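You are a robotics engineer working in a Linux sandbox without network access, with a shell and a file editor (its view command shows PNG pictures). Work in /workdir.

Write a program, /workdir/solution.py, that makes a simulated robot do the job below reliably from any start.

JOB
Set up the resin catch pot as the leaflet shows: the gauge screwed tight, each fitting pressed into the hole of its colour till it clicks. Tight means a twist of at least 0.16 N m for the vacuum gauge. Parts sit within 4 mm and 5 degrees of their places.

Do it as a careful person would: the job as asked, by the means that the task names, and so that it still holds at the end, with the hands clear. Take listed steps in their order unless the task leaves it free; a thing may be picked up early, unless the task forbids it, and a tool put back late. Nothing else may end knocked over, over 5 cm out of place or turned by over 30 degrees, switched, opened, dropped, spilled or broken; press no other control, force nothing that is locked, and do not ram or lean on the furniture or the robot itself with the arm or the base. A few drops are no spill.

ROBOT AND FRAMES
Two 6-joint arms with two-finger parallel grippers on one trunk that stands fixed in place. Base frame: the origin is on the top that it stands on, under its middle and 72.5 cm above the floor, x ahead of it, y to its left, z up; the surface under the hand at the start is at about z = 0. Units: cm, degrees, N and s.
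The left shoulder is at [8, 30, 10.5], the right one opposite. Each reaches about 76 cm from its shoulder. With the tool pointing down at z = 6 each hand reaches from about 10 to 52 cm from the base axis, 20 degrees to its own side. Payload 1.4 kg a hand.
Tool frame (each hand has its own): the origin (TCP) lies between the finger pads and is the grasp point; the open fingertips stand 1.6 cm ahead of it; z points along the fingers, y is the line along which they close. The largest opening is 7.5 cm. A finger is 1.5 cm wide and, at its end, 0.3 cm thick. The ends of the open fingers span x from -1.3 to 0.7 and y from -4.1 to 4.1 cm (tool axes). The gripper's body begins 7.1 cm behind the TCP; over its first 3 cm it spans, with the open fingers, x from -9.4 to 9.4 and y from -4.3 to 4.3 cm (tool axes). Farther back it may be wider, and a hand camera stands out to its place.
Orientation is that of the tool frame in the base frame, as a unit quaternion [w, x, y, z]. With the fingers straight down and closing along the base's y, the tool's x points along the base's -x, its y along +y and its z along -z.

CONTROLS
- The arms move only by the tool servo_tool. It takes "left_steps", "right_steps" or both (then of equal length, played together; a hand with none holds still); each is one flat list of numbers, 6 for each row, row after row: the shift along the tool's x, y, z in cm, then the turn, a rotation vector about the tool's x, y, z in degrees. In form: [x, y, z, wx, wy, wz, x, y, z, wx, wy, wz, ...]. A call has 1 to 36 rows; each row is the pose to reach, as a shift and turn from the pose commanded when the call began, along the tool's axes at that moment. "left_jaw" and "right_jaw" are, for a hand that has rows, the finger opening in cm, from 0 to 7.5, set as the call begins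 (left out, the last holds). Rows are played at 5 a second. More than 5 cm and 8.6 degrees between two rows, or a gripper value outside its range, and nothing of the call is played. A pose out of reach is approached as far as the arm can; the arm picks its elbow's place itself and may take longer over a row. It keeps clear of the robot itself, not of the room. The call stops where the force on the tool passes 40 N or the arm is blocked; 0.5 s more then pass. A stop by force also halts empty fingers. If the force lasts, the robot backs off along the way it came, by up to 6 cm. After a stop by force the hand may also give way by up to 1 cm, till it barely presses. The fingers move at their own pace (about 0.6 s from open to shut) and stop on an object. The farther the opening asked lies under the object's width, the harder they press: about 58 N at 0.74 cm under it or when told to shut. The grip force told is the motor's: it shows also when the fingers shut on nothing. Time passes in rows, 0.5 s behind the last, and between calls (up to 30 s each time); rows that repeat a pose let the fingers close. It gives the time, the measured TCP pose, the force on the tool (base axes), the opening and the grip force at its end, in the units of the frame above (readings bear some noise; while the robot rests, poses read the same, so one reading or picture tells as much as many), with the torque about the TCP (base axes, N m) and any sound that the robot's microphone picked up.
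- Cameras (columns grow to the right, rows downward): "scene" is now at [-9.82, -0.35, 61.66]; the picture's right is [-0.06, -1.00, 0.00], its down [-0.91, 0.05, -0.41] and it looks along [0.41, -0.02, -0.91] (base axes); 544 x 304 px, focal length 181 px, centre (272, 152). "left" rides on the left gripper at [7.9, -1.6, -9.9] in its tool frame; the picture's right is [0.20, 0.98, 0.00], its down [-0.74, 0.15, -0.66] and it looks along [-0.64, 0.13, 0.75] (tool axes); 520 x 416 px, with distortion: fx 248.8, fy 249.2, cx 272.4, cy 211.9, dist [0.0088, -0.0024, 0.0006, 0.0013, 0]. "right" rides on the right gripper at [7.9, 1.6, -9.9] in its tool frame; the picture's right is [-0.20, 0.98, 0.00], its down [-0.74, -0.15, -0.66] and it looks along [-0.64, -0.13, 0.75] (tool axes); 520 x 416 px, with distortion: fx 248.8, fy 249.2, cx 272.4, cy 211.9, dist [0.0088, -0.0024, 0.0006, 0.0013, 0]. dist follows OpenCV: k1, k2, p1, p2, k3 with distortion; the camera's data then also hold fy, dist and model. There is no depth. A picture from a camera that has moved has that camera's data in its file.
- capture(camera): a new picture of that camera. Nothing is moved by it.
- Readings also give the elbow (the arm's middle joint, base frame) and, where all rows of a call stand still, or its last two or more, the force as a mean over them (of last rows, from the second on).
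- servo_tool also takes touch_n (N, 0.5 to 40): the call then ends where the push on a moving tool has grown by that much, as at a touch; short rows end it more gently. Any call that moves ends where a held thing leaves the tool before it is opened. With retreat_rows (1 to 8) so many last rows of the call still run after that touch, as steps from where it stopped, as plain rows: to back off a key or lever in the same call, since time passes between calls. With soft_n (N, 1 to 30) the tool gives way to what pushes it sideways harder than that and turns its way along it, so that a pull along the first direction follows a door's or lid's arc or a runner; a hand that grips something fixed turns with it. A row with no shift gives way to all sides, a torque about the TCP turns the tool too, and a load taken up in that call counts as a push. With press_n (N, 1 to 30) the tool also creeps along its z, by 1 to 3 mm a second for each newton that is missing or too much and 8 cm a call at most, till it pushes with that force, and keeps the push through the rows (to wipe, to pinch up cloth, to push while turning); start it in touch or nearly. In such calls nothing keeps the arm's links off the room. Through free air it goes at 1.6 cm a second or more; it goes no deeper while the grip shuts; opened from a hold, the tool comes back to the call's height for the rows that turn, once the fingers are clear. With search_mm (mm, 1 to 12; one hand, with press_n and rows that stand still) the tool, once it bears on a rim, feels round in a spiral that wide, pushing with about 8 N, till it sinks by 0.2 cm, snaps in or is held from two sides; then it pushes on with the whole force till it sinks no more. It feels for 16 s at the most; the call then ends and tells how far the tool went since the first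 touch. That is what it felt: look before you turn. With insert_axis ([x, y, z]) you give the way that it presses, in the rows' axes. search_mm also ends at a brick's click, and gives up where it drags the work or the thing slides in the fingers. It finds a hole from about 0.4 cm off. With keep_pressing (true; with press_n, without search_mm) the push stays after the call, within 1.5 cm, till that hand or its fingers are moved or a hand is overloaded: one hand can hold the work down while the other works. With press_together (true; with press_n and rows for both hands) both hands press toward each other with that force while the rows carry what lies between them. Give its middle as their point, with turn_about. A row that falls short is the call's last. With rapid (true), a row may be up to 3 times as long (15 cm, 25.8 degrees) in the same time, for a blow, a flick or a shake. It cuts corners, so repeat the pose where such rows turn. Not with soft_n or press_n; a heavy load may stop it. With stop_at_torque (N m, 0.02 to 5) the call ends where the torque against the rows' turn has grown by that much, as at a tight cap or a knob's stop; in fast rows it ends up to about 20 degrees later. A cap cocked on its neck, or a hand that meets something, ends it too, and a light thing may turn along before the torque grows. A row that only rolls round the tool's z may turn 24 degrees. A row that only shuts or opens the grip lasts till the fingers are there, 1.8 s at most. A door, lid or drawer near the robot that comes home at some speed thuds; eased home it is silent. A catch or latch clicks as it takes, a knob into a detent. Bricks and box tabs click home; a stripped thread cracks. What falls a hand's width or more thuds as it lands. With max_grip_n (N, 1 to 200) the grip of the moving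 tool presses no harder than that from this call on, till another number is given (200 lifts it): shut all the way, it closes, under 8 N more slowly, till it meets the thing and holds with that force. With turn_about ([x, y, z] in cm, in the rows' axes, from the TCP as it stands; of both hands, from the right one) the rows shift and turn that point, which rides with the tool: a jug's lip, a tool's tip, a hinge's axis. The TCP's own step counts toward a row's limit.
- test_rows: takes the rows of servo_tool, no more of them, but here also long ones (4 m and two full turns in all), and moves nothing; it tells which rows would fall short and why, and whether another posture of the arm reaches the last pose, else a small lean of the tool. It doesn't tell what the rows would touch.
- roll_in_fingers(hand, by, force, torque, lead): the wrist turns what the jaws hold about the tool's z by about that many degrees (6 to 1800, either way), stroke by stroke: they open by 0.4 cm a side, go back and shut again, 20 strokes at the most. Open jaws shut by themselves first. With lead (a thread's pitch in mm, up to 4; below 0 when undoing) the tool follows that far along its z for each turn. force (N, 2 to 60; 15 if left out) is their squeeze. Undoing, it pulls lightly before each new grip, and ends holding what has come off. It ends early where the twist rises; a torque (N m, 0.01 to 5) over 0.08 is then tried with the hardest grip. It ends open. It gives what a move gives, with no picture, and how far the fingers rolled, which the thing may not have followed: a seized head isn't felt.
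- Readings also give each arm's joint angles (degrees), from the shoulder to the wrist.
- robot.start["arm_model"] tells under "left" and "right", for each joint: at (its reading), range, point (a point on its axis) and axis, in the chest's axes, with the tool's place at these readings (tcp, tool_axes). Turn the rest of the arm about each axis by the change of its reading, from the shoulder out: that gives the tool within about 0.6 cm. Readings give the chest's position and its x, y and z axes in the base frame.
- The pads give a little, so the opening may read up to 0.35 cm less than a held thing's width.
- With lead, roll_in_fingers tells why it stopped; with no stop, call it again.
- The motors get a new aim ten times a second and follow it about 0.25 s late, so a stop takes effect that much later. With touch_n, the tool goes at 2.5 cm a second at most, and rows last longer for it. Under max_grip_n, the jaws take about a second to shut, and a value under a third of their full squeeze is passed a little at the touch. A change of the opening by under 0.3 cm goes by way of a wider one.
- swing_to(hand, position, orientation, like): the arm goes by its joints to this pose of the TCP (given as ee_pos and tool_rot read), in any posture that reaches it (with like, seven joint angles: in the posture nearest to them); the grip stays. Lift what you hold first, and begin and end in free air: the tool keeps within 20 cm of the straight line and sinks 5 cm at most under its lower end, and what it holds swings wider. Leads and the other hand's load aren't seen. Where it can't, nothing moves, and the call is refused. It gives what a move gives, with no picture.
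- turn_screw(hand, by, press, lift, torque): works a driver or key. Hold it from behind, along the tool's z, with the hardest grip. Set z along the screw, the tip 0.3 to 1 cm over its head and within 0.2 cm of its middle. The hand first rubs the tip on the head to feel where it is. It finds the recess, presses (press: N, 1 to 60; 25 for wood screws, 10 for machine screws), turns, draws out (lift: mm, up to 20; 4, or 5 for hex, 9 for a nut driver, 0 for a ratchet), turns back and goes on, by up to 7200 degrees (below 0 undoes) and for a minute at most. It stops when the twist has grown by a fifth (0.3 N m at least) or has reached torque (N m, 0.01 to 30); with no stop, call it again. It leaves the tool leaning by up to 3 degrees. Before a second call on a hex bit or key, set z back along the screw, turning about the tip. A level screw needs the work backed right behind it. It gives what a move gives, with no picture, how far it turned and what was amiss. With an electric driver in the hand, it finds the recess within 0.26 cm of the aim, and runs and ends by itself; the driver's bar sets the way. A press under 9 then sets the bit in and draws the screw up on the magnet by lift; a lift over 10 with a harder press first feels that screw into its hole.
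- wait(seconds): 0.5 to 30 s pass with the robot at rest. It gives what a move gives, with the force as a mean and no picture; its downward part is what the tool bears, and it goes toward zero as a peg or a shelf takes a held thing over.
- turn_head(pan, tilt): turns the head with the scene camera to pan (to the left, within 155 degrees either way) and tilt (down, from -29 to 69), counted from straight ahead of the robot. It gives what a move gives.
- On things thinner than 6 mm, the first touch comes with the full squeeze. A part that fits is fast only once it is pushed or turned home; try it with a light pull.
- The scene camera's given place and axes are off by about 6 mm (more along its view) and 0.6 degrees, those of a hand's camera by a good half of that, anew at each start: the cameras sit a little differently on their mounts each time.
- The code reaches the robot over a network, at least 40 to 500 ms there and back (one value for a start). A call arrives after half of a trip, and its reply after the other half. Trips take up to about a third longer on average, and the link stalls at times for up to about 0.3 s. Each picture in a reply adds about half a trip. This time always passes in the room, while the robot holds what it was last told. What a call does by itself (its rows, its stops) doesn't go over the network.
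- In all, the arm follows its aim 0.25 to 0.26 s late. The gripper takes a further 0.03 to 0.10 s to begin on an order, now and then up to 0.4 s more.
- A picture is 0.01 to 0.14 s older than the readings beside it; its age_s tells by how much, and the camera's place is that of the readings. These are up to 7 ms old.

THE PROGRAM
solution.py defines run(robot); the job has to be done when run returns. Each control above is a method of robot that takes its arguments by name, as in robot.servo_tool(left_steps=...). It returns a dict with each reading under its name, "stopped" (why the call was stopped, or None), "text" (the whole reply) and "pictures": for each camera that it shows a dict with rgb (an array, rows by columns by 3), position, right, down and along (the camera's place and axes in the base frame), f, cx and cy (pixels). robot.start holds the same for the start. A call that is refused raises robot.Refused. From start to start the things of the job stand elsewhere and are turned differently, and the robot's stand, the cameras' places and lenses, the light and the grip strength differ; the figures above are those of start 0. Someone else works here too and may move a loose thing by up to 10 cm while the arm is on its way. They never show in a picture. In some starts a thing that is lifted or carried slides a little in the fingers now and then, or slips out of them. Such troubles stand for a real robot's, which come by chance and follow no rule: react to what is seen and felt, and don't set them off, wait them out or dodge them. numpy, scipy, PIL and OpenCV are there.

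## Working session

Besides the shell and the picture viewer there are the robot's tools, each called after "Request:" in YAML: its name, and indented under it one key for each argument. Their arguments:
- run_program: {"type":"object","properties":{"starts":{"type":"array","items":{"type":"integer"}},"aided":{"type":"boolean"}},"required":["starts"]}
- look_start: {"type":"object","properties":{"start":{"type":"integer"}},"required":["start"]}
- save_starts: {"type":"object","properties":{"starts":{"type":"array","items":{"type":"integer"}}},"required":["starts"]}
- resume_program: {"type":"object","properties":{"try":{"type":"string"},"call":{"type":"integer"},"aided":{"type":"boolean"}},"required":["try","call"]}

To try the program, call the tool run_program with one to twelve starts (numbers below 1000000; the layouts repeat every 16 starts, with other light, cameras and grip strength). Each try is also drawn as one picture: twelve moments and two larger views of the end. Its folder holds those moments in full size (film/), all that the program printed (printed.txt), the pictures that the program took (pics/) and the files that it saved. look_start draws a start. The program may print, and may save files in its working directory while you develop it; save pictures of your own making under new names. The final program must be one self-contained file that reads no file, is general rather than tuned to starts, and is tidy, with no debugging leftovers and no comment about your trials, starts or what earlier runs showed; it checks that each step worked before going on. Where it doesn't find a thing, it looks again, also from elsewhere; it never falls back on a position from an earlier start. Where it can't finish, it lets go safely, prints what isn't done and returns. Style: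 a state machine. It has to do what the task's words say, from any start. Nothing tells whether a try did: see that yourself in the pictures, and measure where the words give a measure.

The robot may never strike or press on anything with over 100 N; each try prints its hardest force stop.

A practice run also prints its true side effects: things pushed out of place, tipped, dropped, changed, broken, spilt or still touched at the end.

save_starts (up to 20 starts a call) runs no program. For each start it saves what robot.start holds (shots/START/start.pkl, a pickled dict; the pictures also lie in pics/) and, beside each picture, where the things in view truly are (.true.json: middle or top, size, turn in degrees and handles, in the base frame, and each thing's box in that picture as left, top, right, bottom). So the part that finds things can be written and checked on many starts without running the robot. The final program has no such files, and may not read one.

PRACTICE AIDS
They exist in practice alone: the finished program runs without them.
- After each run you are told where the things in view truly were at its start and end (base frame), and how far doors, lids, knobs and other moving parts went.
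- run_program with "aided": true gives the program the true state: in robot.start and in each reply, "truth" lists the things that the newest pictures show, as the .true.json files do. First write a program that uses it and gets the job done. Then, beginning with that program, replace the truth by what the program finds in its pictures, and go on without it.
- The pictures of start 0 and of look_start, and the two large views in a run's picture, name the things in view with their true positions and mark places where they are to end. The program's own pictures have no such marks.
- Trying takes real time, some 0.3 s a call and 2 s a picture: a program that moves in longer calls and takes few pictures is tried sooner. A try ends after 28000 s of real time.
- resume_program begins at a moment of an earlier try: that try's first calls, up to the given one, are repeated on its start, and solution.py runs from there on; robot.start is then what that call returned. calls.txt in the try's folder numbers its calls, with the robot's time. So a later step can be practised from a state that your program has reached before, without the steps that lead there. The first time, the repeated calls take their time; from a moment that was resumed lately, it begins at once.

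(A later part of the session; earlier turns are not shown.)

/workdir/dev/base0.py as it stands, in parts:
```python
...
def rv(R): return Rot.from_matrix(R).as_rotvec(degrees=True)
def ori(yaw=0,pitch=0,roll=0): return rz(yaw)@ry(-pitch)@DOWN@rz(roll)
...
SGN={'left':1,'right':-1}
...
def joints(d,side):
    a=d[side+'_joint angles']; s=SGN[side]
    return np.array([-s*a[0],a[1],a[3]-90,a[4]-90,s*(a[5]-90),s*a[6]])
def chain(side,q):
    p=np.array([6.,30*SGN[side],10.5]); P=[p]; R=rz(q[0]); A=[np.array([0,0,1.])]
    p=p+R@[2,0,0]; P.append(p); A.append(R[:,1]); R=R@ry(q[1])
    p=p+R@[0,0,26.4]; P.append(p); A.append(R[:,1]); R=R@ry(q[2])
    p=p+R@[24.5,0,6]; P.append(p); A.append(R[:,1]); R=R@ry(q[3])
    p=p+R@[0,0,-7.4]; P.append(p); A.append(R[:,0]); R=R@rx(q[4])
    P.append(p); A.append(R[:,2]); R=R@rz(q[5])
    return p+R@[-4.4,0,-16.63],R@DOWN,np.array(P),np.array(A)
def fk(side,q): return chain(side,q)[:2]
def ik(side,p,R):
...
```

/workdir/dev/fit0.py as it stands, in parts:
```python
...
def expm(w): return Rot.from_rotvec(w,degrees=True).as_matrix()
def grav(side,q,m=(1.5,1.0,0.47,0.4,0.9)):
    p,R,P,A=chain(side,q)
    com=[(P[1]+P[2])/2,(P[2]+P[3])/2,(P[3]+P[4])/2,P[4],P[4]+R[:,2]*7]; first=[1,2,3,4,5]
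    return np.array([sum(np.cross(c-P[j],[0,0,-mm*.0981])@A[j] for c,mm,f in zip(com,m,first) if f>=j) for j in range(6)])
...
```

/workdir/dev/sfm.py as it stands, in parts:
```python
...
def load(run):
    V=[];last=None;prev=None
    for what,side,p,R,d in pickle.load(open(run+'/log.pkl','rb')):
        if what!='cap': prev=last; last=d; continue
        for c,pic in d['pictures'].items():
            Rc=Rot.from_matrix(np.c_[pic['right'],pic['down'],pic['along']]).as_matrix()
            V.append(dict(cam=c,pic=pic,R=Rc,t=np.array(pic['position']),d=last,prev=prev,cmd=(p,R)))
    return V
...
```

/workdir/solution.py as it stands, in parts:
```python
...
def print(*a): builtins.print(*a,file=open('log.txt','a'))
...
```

```bash
cd /workdir/dev; for r in ../runs/005*; do python3 sfm.py $r >/dev/null; python3 fit0.py $r | grep -A2 -E "mode 0" ; done; cat > st.py <<'E'
import sys
from base0 import *
L=pickle.load(open(sys.argv[1]+'/steps.pkl','rb')); q0=ik('left',L[0][2],L[0][3])
for what,s,p,R,d in L:
    q=joints(d,s); qc=ik(s,p,R); t,_,P,Ax=chain(s,q); tau=np.einsum('ij,ij->i',np.cross(t-P,d[s+'_wrist_force'])/100+d[s+'_wrist_torque'],Ax)
    print((qc-q0)[3].round(1),(q-q0).round(1),(qc-q).round(1),tau.round(1))
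E
python3 st.py ../runs/005_start9
```

```text
mode 0 rms [0.08 0.11 0.16 0.22 0.43 0.18] sim [-2.09  1.76  0.23  2.44  2.12  1.32  1.72]
   off [ 2.77 -0.6   2.43  4.67 -0.86  0.85] mount [-0.32 -0.23 -0.85  0.23 -0.05 -0.8 ] g [-0.  0. -0. -0. -0.  0.] b [ 0.  0. -0.  0.  0. -0.]
   off [ 2.46 -0.34  1.5  -1.4  -0.8  -1.42] mount [ 0.5   0.32  0.23  0.05 -0.31  1.37] g [0. 0. 0. 0. 0. 0.] b [0. 0. 0. 0. 0. 0.]
mode 0 rms [0.08 0.07 0.11 0.24 0.33 0.2 ] sim [-0.62  0.16 -0.22  0.77  0.53  0.26  1.07]
   off [-0.65  0.68 -0.07  1.21  2.59  0.55] mount [-0.12  0.19  0.13  0.23 -0.07 -0.59] g [ 0. -0. -0.  0.  0.  0.] b [-0.  0.  0. -0. -0. -0.]
   off [ 0.08  0.17  1.07 -1.05  1.26  0.5 ] mount [ 0.73  0.2  -0.73  0.3  -0.01 -0.53] g [0. 0. 0. 0. 0. 0.] b [0. 0. 0. 0. 0. 0.]
mode 0 rms [0.07 0.07 0.06 0.22 0.31 0.19] sim [ 1.1   0.9  -0.94  1.82 -0.64 -1.4   0.23]
   off [-0.95  1.   -0.7  -2.53  1.6  -1.71] mount [-0.06  0.8  -0.    0.2   0.12  1.54] g [-0.  0.  0.  0.  0. -0.] b [ 0.  0.  0. -0.  0. -0.]
   off [-1.33 -0.32  1.91 -4.22  2.9   0.36] mount [ 0.99 -0.44 -0.11 -0.4   0.02 -0.24] g [0. 0. 0. 0. 0. 0.] b [0. 0. 0. 0. 0. 0.]
0.0 [ 0.1 -0.7 -0.8  1.3 -1.3 -1. ] [-0.1  0.7  0.8 -1.3  1.3  1. ] [-0.  -0.5 -0.8 -0.2 -0.  -0.1]
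0.0 [-0.1 -0.7 -0.7  1.2 -0.7 -0.7] [ 0.1  0.7  0.7 -1.2  0.7  0.7] [ 0.2 -0.3 -0.9 -0.5  0.1 -0.1]
0.4 [ 0.1 -0.6 -0.5  1.2 -0.6 -0.7] [ 0.1  0.9  0.7 -0.8  1.   1.1] [-0.1 -0.4 -0.6 -0.2 -0.1 -0. ]
0.8 [ 0.1 -0.5 -0.2  1.2 -0.2 -0.4] [ 0.4  1.   0.7 -0.4  1.   1.2] [-0.1 -0.4 -0.4  0.  -0.1 -0. ]
1.2 [ 0.4 -0.3 -0.1  1.2  0.1  0.3] [ 0.3  1.   0.8 -0.   1.1  0.9] [-0.5 -0.7 -0.6  0.1 -0.3  0. ]
1.6 [ 0.5 -0.1  0.2  1.2  0.7  0.4] [0.4 1.1 0.8 0.4 0.9 1.2] [-0.1 -0.5 -0.3  0.2 -0.1 -0. ]
2.0 [0.8 0.2 0.7 1.2 1.2 1. ] [0.4 1.  0.5 0.8 0.8 1. ] [-0.3 -0.3 -0.4 -0.1 -0.2  0. ]
2.4 [1.1 0.5 0.7 1.3 1.4 1.6] [0.3 1.  0.7 1.1 1.  0.8] [-0.2 -0.6 -0.6 -0.1 -0.1 -0. ]
2.8 [1.3 0.6 1.3 1.3 1.9 1.8] [0.4 1.1 0.4 1.5 0.9 1. ] [-0.1 -0.3 -0.3 -0.  -0.1 -0. ]
3.2 [1.7 1.  1.4 1.7 2.  1.9] [0.2 0.9 0.5 1.5 1.2 1.3] [ 0.1 -0.3 -0.   0.2  0.  -0. ]
3.6 [1.9 1.3 1.4 2.  2.5 2.6] [0.2 0.9 0.8 1.6 1.1 1. ] [-0.4 -0.4 -0.5 -0.2 -0.2 -0. ]
4.0 [2.2 1.5 1.6 2.6 2.8 2.8] [0.2 0.9 0.8 1.4 1.2 1.2] [-0.2 -0.4 -0.3  0.  -0.1 -0.1]
3.6 [2.2 1.5 1.6 2.6 2.8 2.8] [-0.1  0.7  0.6  1.   0.8  0.8] [ 0.2 -0.2  0.2  0.3  0.1 -0.1]
3.2 [2.  1.5 1.7 2.5 2.7 2.7] [-0.1  0.4  0.2  0.7  0.5  0.5] [-0.1 -0.3 -0.2  0.  -0.1 -0. ]
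2.8 [1.9 1.5 1.7 2.5 2.7 2.7] [-0.2  0.2 -0.   0.3  0.1  0.1] [ 0.3  0.1  0.3  0.2  0.2 -0.1]
2.4 [1.5 1.4 1.7 2.5 2.6 2.7] [-0.1  0.1 -0.3 -0.1 -0.2 -0.3] [ 0.2  0.3  0.4  0.2  0.1 -0. ]
2.0 [1.5 1.4 1.7 2.5 2.4 2.6] [-0.3 -0.2 -0.5 -0.5 -0.4 -0.6] [-0.  -0.   0.2  0.3 -0.   0. ]
1.6 [1.3 1.4 1.7 2.5 2.3 2.6] [-0.4 -0.4 -0.7 -0.9 -0.7 -1. ] [0.1 0.4 0.6 0.2 0.1 0. ]
1.2 [1.1 1.4 1.6 2.5 2.  2.2] [-0.4 -0.7 -0.9 -1.3 -0.8 -1. ] [0.2 0.6 0.8 0.3 0.1 0. ]
0.8 [0.9 1.3 1.7 1.8 1.5 1.6] [-0.4 -0.8 -1.2 -1.  -0.7 -0.8] [0.1 0.5 0.5 0.1 0.1 0. ]
0.4 [0.7 1.3 1.5 1.8 1.2 1.4] [-0.5 -1.  -1.3 -1.4 -0.8 -1. ] [0.3 0.7 0.7 0.1 0.2 0. ]
0.0 [0.3 1.3 1.  1.3 0.9 0.9] [-0.3 -1.3 -1.  -1.3 -0.9 -0.9] [ 0.3  0.6  0.4 -0.1  0.1  0. ]
-0.4 [0.3 0.9 1.  0.8 0.4 0.5] [-0.6 -1.1 -1.2 -1.2 -0.8 -0.9] [0.1 0.6 0.7 0.2 0.1 0. ]
-0.8 [-0.1  0.9  0.5  0.8  0.2  0. ] [-0.4 -1.4 -1.  -1.6 -1.  -0.8] [0.1 0.8 0.8 0.1 0.  0.1]
-1.2 [-0.4  0.5  0.2  0.3 -0.2 -0.3] [-0.3 -1.2 -0.9 -1.5 -1.  -0.9] [0.3 0.6 0.9 0.4 0.2 0. ]
-1.6 [-0.6  0.4  0.1 -0.2 -0.7 -0.6] [-0.4 -1.3 -1.1 -1.4 -0.9 -1. ] [0.1 0.7 0.7 0.2 0.1 0.1]
-2.0 [-0.6  0.2 -0.2 -0.5 -1.4 -1.2] [-0.6 -1.4 -1.  -1.5 -0.6 -0.8] [0.2 0.5 0.4 0.1 0.2 0. ]
-2.4 [-1.1 -0.2 -0.6 -0.8 -1.5 -1.7] [-0.4 -1.2 -0.8 -1.6 -0.9 -0.7] [0.3 0.7 0.6 0.1 0.1 0.1]
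-2.8 [-1.1 -0.2 -0.8 -1.1 -2.1 -2. ] [-0.6 -1.5 -0.9 -1.7 -0.7 -0.8] [-0.2  0.5  0.7  0.3 -0.1  0.1]
-3.2 [-1.2 -0.8 -0.8 -1.8 -2.7 -2.7] [-0.7 -1.1 -1.1 -1.4 -0.5 -0.5] [ 0.3  0.5  0.4 -0.   0.2  0. ]
-3.6 [-1.8 -0.9 -1.  -2.2 -2.7 -2.7] [-0.4 -1.2 -1.2 -1.4 -0.9 -0.9] [0.2 0.5 0.6 0.3 0.1 0. ]
-4.0 [-1.8 -1.3 -1.1 -2.6 -3.3 -3.4] [-0.6 -1.1 -1.3 -1.4 -0.7 -0.6] [-0.   0.9  0.8  0.2  0.   0.1]
-3.8 [-1.9 -1.3 -1.2 -2.6 -3.2 -3.4] [-0.4 -1.  -1.1 -1.2 -0.6 -0.4] [0.1 0.5 0.7 0.3 0.1 0. ]
-3.6 [-2.  -1.3 -1.2 -2.7 -3.1 -3.4] [-0.2 -0.8 -1.  -0.9 -0.5 -0.2] [ 0.4  0.5  0.8  0.4  0.2 -0. ]
-3.4 [-2.  -1.3 -1.3 -2.6 -3.2 -3.4] [-0.1 -0.7 -0.7 -0.8 -0.2 -0. ] [0.  0.4 0.4 0.1 0.  0. ]
-3.2 [-1.9 -1.3 -1.3 -2.6 -3.1 -3.4] [-0.  -0.6 -0.6 -0.6 -0.1  0.2] [0.1 0.6 0.9 0.3 0.1 0. ]
-3.0 [-1.8 -1.3 -1.3 -2.6 -3.1 -3.3] [-0.  -0.5 -0.5 -0.4  0.1  0.3] [-0.1  0.5  0.5  0.1 -0.  -0. ]
-2.8 [-1.8 -1.3 -1.3 -2.6 -3.  -3.3] [ 0.1 -0.4 -0.4 -0.2  0.2  0.5] [-0.1  0.3  0.2 -0.1 -0.  -0. ]
-2.6 [-1.8 -1.3 -1.4 -2.6 -2.9 -3.3] [ 0.2 -0.2 -0.2 -0.   0.3  0.7] [ 0.   0.3  0.1 -0.1  0.  -0.1]
-2.4 [-1.7 -1.3 -1.4 -2.6 -2.9 -3.3] [ 0.2 -0.1 -0.   0.2  0.5  0.9] [-0.1 -0.1 -0.1 -0.1 -0.1 -0. ]
-2.2 [-1.7 -1.3 -1.4 -2.6 -2.8 -3.2] [ 0.4 -0.   0.1  0.4  0.6  1. ] [-0.3  0.3  0.5  0.2 -0.2  0. ]
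-2.0 [-1.7 -1.3 -1.4 -2.6 -2.8 -2.8] [0.5 0.1 0.2 0.6 0.8 0.8] [-0.3 -0.4 -0.6 -0.2 -0.2 -0. ]
-1.8 [-1.5 -1.3 -1.4 -2.6 -2.7 -2.7] [0.4 0.2 0.3 0.8 0.9 0.9] [-0.1 -0.1 -0.1 -0.1 -0.1 -0.1]
-1.6 [-1.5 -1.3 -1.4 -2.6 -2.2 -2.3] [0.5 0.4 0.4 1.  0.6 0.7] [-0.  -0.3  0.1  0.2 -0.  -0.1]
-1.4 [-1.4 -1.2 -1.4 -2.6 -1.9 -1.9] [0.5 0.4 0.6 1.2 0.5 0.5] [-0.1 -0.1 -0.3 -0.3 -0.1 -0.1]
-1.2 [-1.1 -1.2 -1.4 -2.4 -1.9 -2. ] [0.4 0.5 0.7 1.2 0.7 0.8] [-0.1 -0.5 -0.5 -0.2 -0.  -0. ]
-1.0 [-0.9 -1.2 -1.3 -2.4 -1.9 -1.9] [0.3 0.6 0.7 1.4 0.9 0.9] [-0.3 -0.6 -0.9 -0.4 -0.2 -0. ]
-0.8 [-0.9 -1.2 -1.3 -2.  -1.6 -1.7] [0.4 0.7 0.8 1.2 0.8 0.9] [ 0.  -0.5 -0.4 -0.1 -0.1 -0. ]
-0.6 [-0.8 -1.2 -1.2 -2.  -1.4 -1.5] [0.4 0.9 0.8 1.4 0.8 0.9] [-0.5 -0.5 -0.8 -0.4 -0.2 -0. ]
-0.4 [-0.6 -1.  -1.  -1.6 -1.4 -1.2] [0.3 0.8 0.8 1.2 1.  0.8] [-0.2 -0.4 -0.3 -0.  -0.1 -0. ]
-0.2 [-0.4 -1.  -1.  -1.4 -1.3 -1.2] [0.3 0.9 0.9 1.2 1.1 1. ] [-0.4 -0.7 -0.7 -0.2 -0.2 -0. ]
-0.0 [-0.4 -1.  -0.9 -1.4 -1.1 -0.9] [0.4 1.  0.9 1.4 1.1 0.9] [-0.3 -0.6 -0.9 -0.4 -0.2  0. ]
0.2 [-0.3 -0.6 -0.7 -1.  -0.5 -0.7] [0.4 0.7 0.8 1.2 0.7 0.9] [-0.1 -0.2 -0.1 -0.  -0.1 -0. ]
0.4 [-0.3 -0.6 -0.7 -0.8 -0.4 -0.3] [0.5 0.9 0.9 1.2 0.8 0.7] [-0.2 -0.6 -0.5 -0.1 -0.1 -0.1]
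0.6 [-0.2 -0.5 -0.5 -0.7 -0.3 -0.1] [0.5 0.9 0.9 1.3 0.9 0.7] [-0.2 -0.4 -0.1  0.2 -0.1 -0. ]
0.8 [ 0.  -0.5 -0.3 -0.6 -0.2 -0.1] [0.5 1.  0.8 1.4 1.  0.9] [-0.2 -0.4 -0.3 -0.  -0.2 -0. ]
1.0 [ 0.1 -0.4 -0.2 -0.5 -0.1  0.2] [0.5 1.  0.8 1.5 1.1 0.8] [-0.3 -0.4 -0.5 -0.2 -0.2  0. ]
1.0 [ 0.1 -0.3 -0.1 -0.4 -0.   0.2] [0.5 0.9 0.7 1.4 1.  0.8] [ 0.  -0.4 -0.3  0.1 -0.  -0.1]
1.0 [ 0.2 -0.3 -0.1 -0.4 -0.   0.2] [0.4 0.9 0.7 1.4 1.  0.8] [-0.4 -0.3 -0.3 -0.2 -0.3  0. ]
1.0 [ 0.2 -0.3 -0.  -0.4 -0.   0.2] [0.4 0.9 0.6 1.4 1.  0.8] [-0.2 -0.2 -0.2 -0.1 -0.1 -0. ]
```

```bash
cd /workdir
cat > dev/fit1.py <<'E'
import sys,pickle
from fit0 import *
for run in sys.argv[1:]:
    V,X=pickle.load(open(run+'/sfm.pkl','rb'))
    H=[v for v in V if v['cam']!='scene']
    for v in H:
        s=v['cam']; v['q']=joints(v['d'],s); p,R=fk(s,v['q'])
        v['mt']=R.T@(v['t']-p); v['mR']=R.T@v['R']; v['g']=grav(s,v['q']); v['qc']=ik(s,*v['cmd']); v['dq']=v['q']-joints(v['prev'],s)
    M={}
    for s in SGN:
        h=[v for v in H if v['cam']==s]; M[s]=np.median([v['mt'] for v in h],0),Rot.from_matrix([v['mR'] for v in h]).mean().as_matrix()
    for v in H:
        s=v['cam']; R=v['R']@M[s][1].T; v['q']=ik(s,v['t']-R@M[s][0],R)
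    F=dict(g=lambda v:v['g'],b=lambda v:np.clip((v['qc']-v['q'])/[.3,.8,.6,1,.6,.6],-1,1),sg=lambda v:np.tanh(v['g']/.1),gain=lambda v:(v['q']-[0,20,0,-40,0,0])/57,sin=lambda v:np.sin(np.radians(v['q'])),cos=lambda v:np.cos(np.radians(v['q']))-1)
    def res(x,fs,raw=False):
        S=expm(x[3:6]); sc=1+x[6]/100; out=[]; n=12+6*len(fs)
        for v in H:
            s=v['cam']; a=x[7:7+n] if s=='left' else x[7+n:]
            q=v['q']+a[:6]+sum(a[12+6*i:18+6*i]*F[f](v) for i,f in enumerate(fs))
            p,R=fk(s,q); t=p+R@(M[s][0]+a[6:9]); Rc=R@expm(a[9:12])@M[s][1]
            out.append(np.r_[sc*S@v['ts']+x[:3]-t,rv(S@v['Rs']@Rc.T)])
        if raw: return np.array(out)
        return np.r_[(np.array(out)*[20,20,20,8,8,8]).ravel(),x*np.r_[[.05]*7,np.tile([.3]*6+[2.5]*6+[2]*6*len(fs),2)]]
    for fs in (['b'],['b','sg'],['b','sg','g'],['b','sg','gain']):
        r=least_squares(res,np.zeros(7+24+12*len(fs)),args=(fs,),max_nfev=3); x=r.x
        print(fs,'rms',res(x,fs,True).std(0))
        if len(fs)>1:
          for a in x[7:].reshape(2,-1): print('   ',*a.reshape(-1,6))
E
cd dev; sed -i 's/^def rx(d).*/def rx(d): c,s=np.cos(np.radians(d)),np.sin(np.radians(d)); return np.array([[1,0,0],[0,c,-s],[0,s,c]])/; s/^def ry(d).*/def ry(d): c,s=np.cos(np.radians(d)),np.sin(np.radians(d)); return np.array([[c,0,s],[0,1,0],[-s,0,c]])/; s/^def rz(d).*/def rz(d): c,s=np.cos(np.radians(d)),np.sin(np.radians(d)); return np.array([[c,-s,0],[s,c,0],[0,0,1]])/' base0.py; sed -i "s/max_nfev=3/method='lm',max_nfev=300/" fit1.py; python3 fit1.py ../runs/004_start0 ../runs/004_start16
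```

```text
['b'] rms [0.07 0.06 0.05 0.15 0.14 0.09]
['b', 'sg'] rms [0.07 0.05 0.04 0.12 0.11 0.09]
    [-0.42  1.04 -0.33 -0.46  0.23 -2.64] [ 0.36  0.1  -0.24  0.28 -0.25  0.01] [-0.14 -0.02  0.06 -0.05 -0.11 -0.07] [ 0.    0.02 -0.01  0.38  0.01  0.  ]
    [ 0.01  1.08 -1.03  1.02 -0.11  3.86] [ 0.07  0.19  0.64  0.41  0.33 -0.09] [-0.19  0.03  0.04 -0.06 -0.12 -0.09] [ 0.    0.02 -0.02  0.44  0.25  0.  ]
['b', 'sg', 'g'] rms [0.06 0.05 0.05 0.1  0.09 0.09]
    [-0.4   0.77 -0.62 -0.64  0.21 -2.66] [ 0.37  0.09 -0.19  0.3  -0.25  0.01] [-0.14 -0.05  0.07 -0.03 -0.11 -0.07] [ 0.    0.02 -0.01  0.26 -0.08  0.  ] [0.   0.04 0.09 0.23 0.63 0.  ]
    [ 0.02  0.79 -1.36  1.03 -0.09  3.83] [ 0.07  0.18  0.67  0.41  0.36 -0.09] [-0.2  -0.01  0.04 -0.02 -0.11 -0.08] [ 0.    0.02 -0.03  0.07  0.18  0.  ] [0.   0.04 0.1  0.29 0.47 0.  ]
['b', 'sg', 'gain'] rms [0.04 0.04 0.05 0.11 0.09 0.08]
    [-0.37  1.36 -0.37 -0.71  0.15 -2.75] [ 0.42  0.11 -0.23  0.27 -0.23  0.  ] [-0.16 -0.07  0.   -0.04 -0.11 -0.07] [ 0.    0.03 -0.01  0.46 -0.17  0.  ] [-0.07  0.67  0.71  0.22 -0.67 -0.04]
    [ 0.08  1.44 -0.99  0.99 -0.09  3.9 ] [ 0.1   0.19  0.61  0.42  0.32 -0.09] [-0.18 -0.03 -0.01 -0.03 -0.1  -0.09] [ 0.    0.03 -0.02  0.42  0.13  0.  ] [-0.16  0.68  0.6  -0.2  -0.6  -0.  ]
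['b'] rms [0.07 0.05 0.06 0.15 0.15 0.09]
['b', 'sg'] rms [0.07 0.05 0.05 0.13 0.11 0.09]
    [-0.56  1.07 -0.22 -0.57  0.15 -2.89] [ 0.03  0.46  0.05  0.11  0.72 -0.06] [-0.16 -0.02  0.07 -0.03 -0.12 -0.05] [ 0.    0.02 -0.    0.34  0.02  0.  ]
    [-0.14  1.08 -0.96  0.97 -0.08  3.73] [ 0.79  0.22 -0.76  0.04  0.13 -0.08] [-0.2   0.02  0.04 -0.05 -0.1  -0.1 ] [ 0.    0.02 -0.02  0.48  0.3   0.  ]
['b', 'sg', 'g'] rms [0.06 0.05 0.06 0.11 0.09 0.09]
    [-0.55  0.83 -0.84 -0.72  0.14 -2.91] [ 0.04  0.45  0.1   0.13  0.72 -0.06] [-0.15 -0.05  0.08 -0.   -0.11 -0.06] [ 0.    0.02 -0.02  0.25 -0.02  0.  ] [0.   0.03 0.14 0.16 0.34 0.  ]
    [-0.15  0.76 -0.78  0.94 -0.06  3.7 ] [ 0.79  0.22 -0.76  0.03  0.14 -0.08] [-0.2  -0.01  0.05 -0.   -0.1  -0.09] [ 0.    0.02 -0.02  0.07  0.2   0.  ] [0.   0.04 0.03 0.38 0.61 0.  ]
['b', 'sg', 'gain'] rms [0.04 0.03 0.05 0.12 0.09 0.08]
    [-0.43  1.34 -0.21 -0.83  0.07 -2.99] [ 0.08  0.47  0.07  0.1   0.73 -0.06] [-0.16 -0.08  0.01 -0.01 -0.12 -0.07] [ 0.    0.03 -0.    0.44 -0.08  0.  ] [ 0.02  0.68  0.71  0.22 -0.36  0.  ]
    [-0.02  1.46 -0.91  0.88 -0.06  3.77] [ 0.81  0.22 -0.81  0.04  0.11 -0.08] [-0.18 -0.04 -0.02 -0.02 -0.08 -0.09] [ 0.    0.03 -0.02  0.48  0.12  0.  ] [-0.2   0.71  0.65 -0.14 -0.81 -0.  ]
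```

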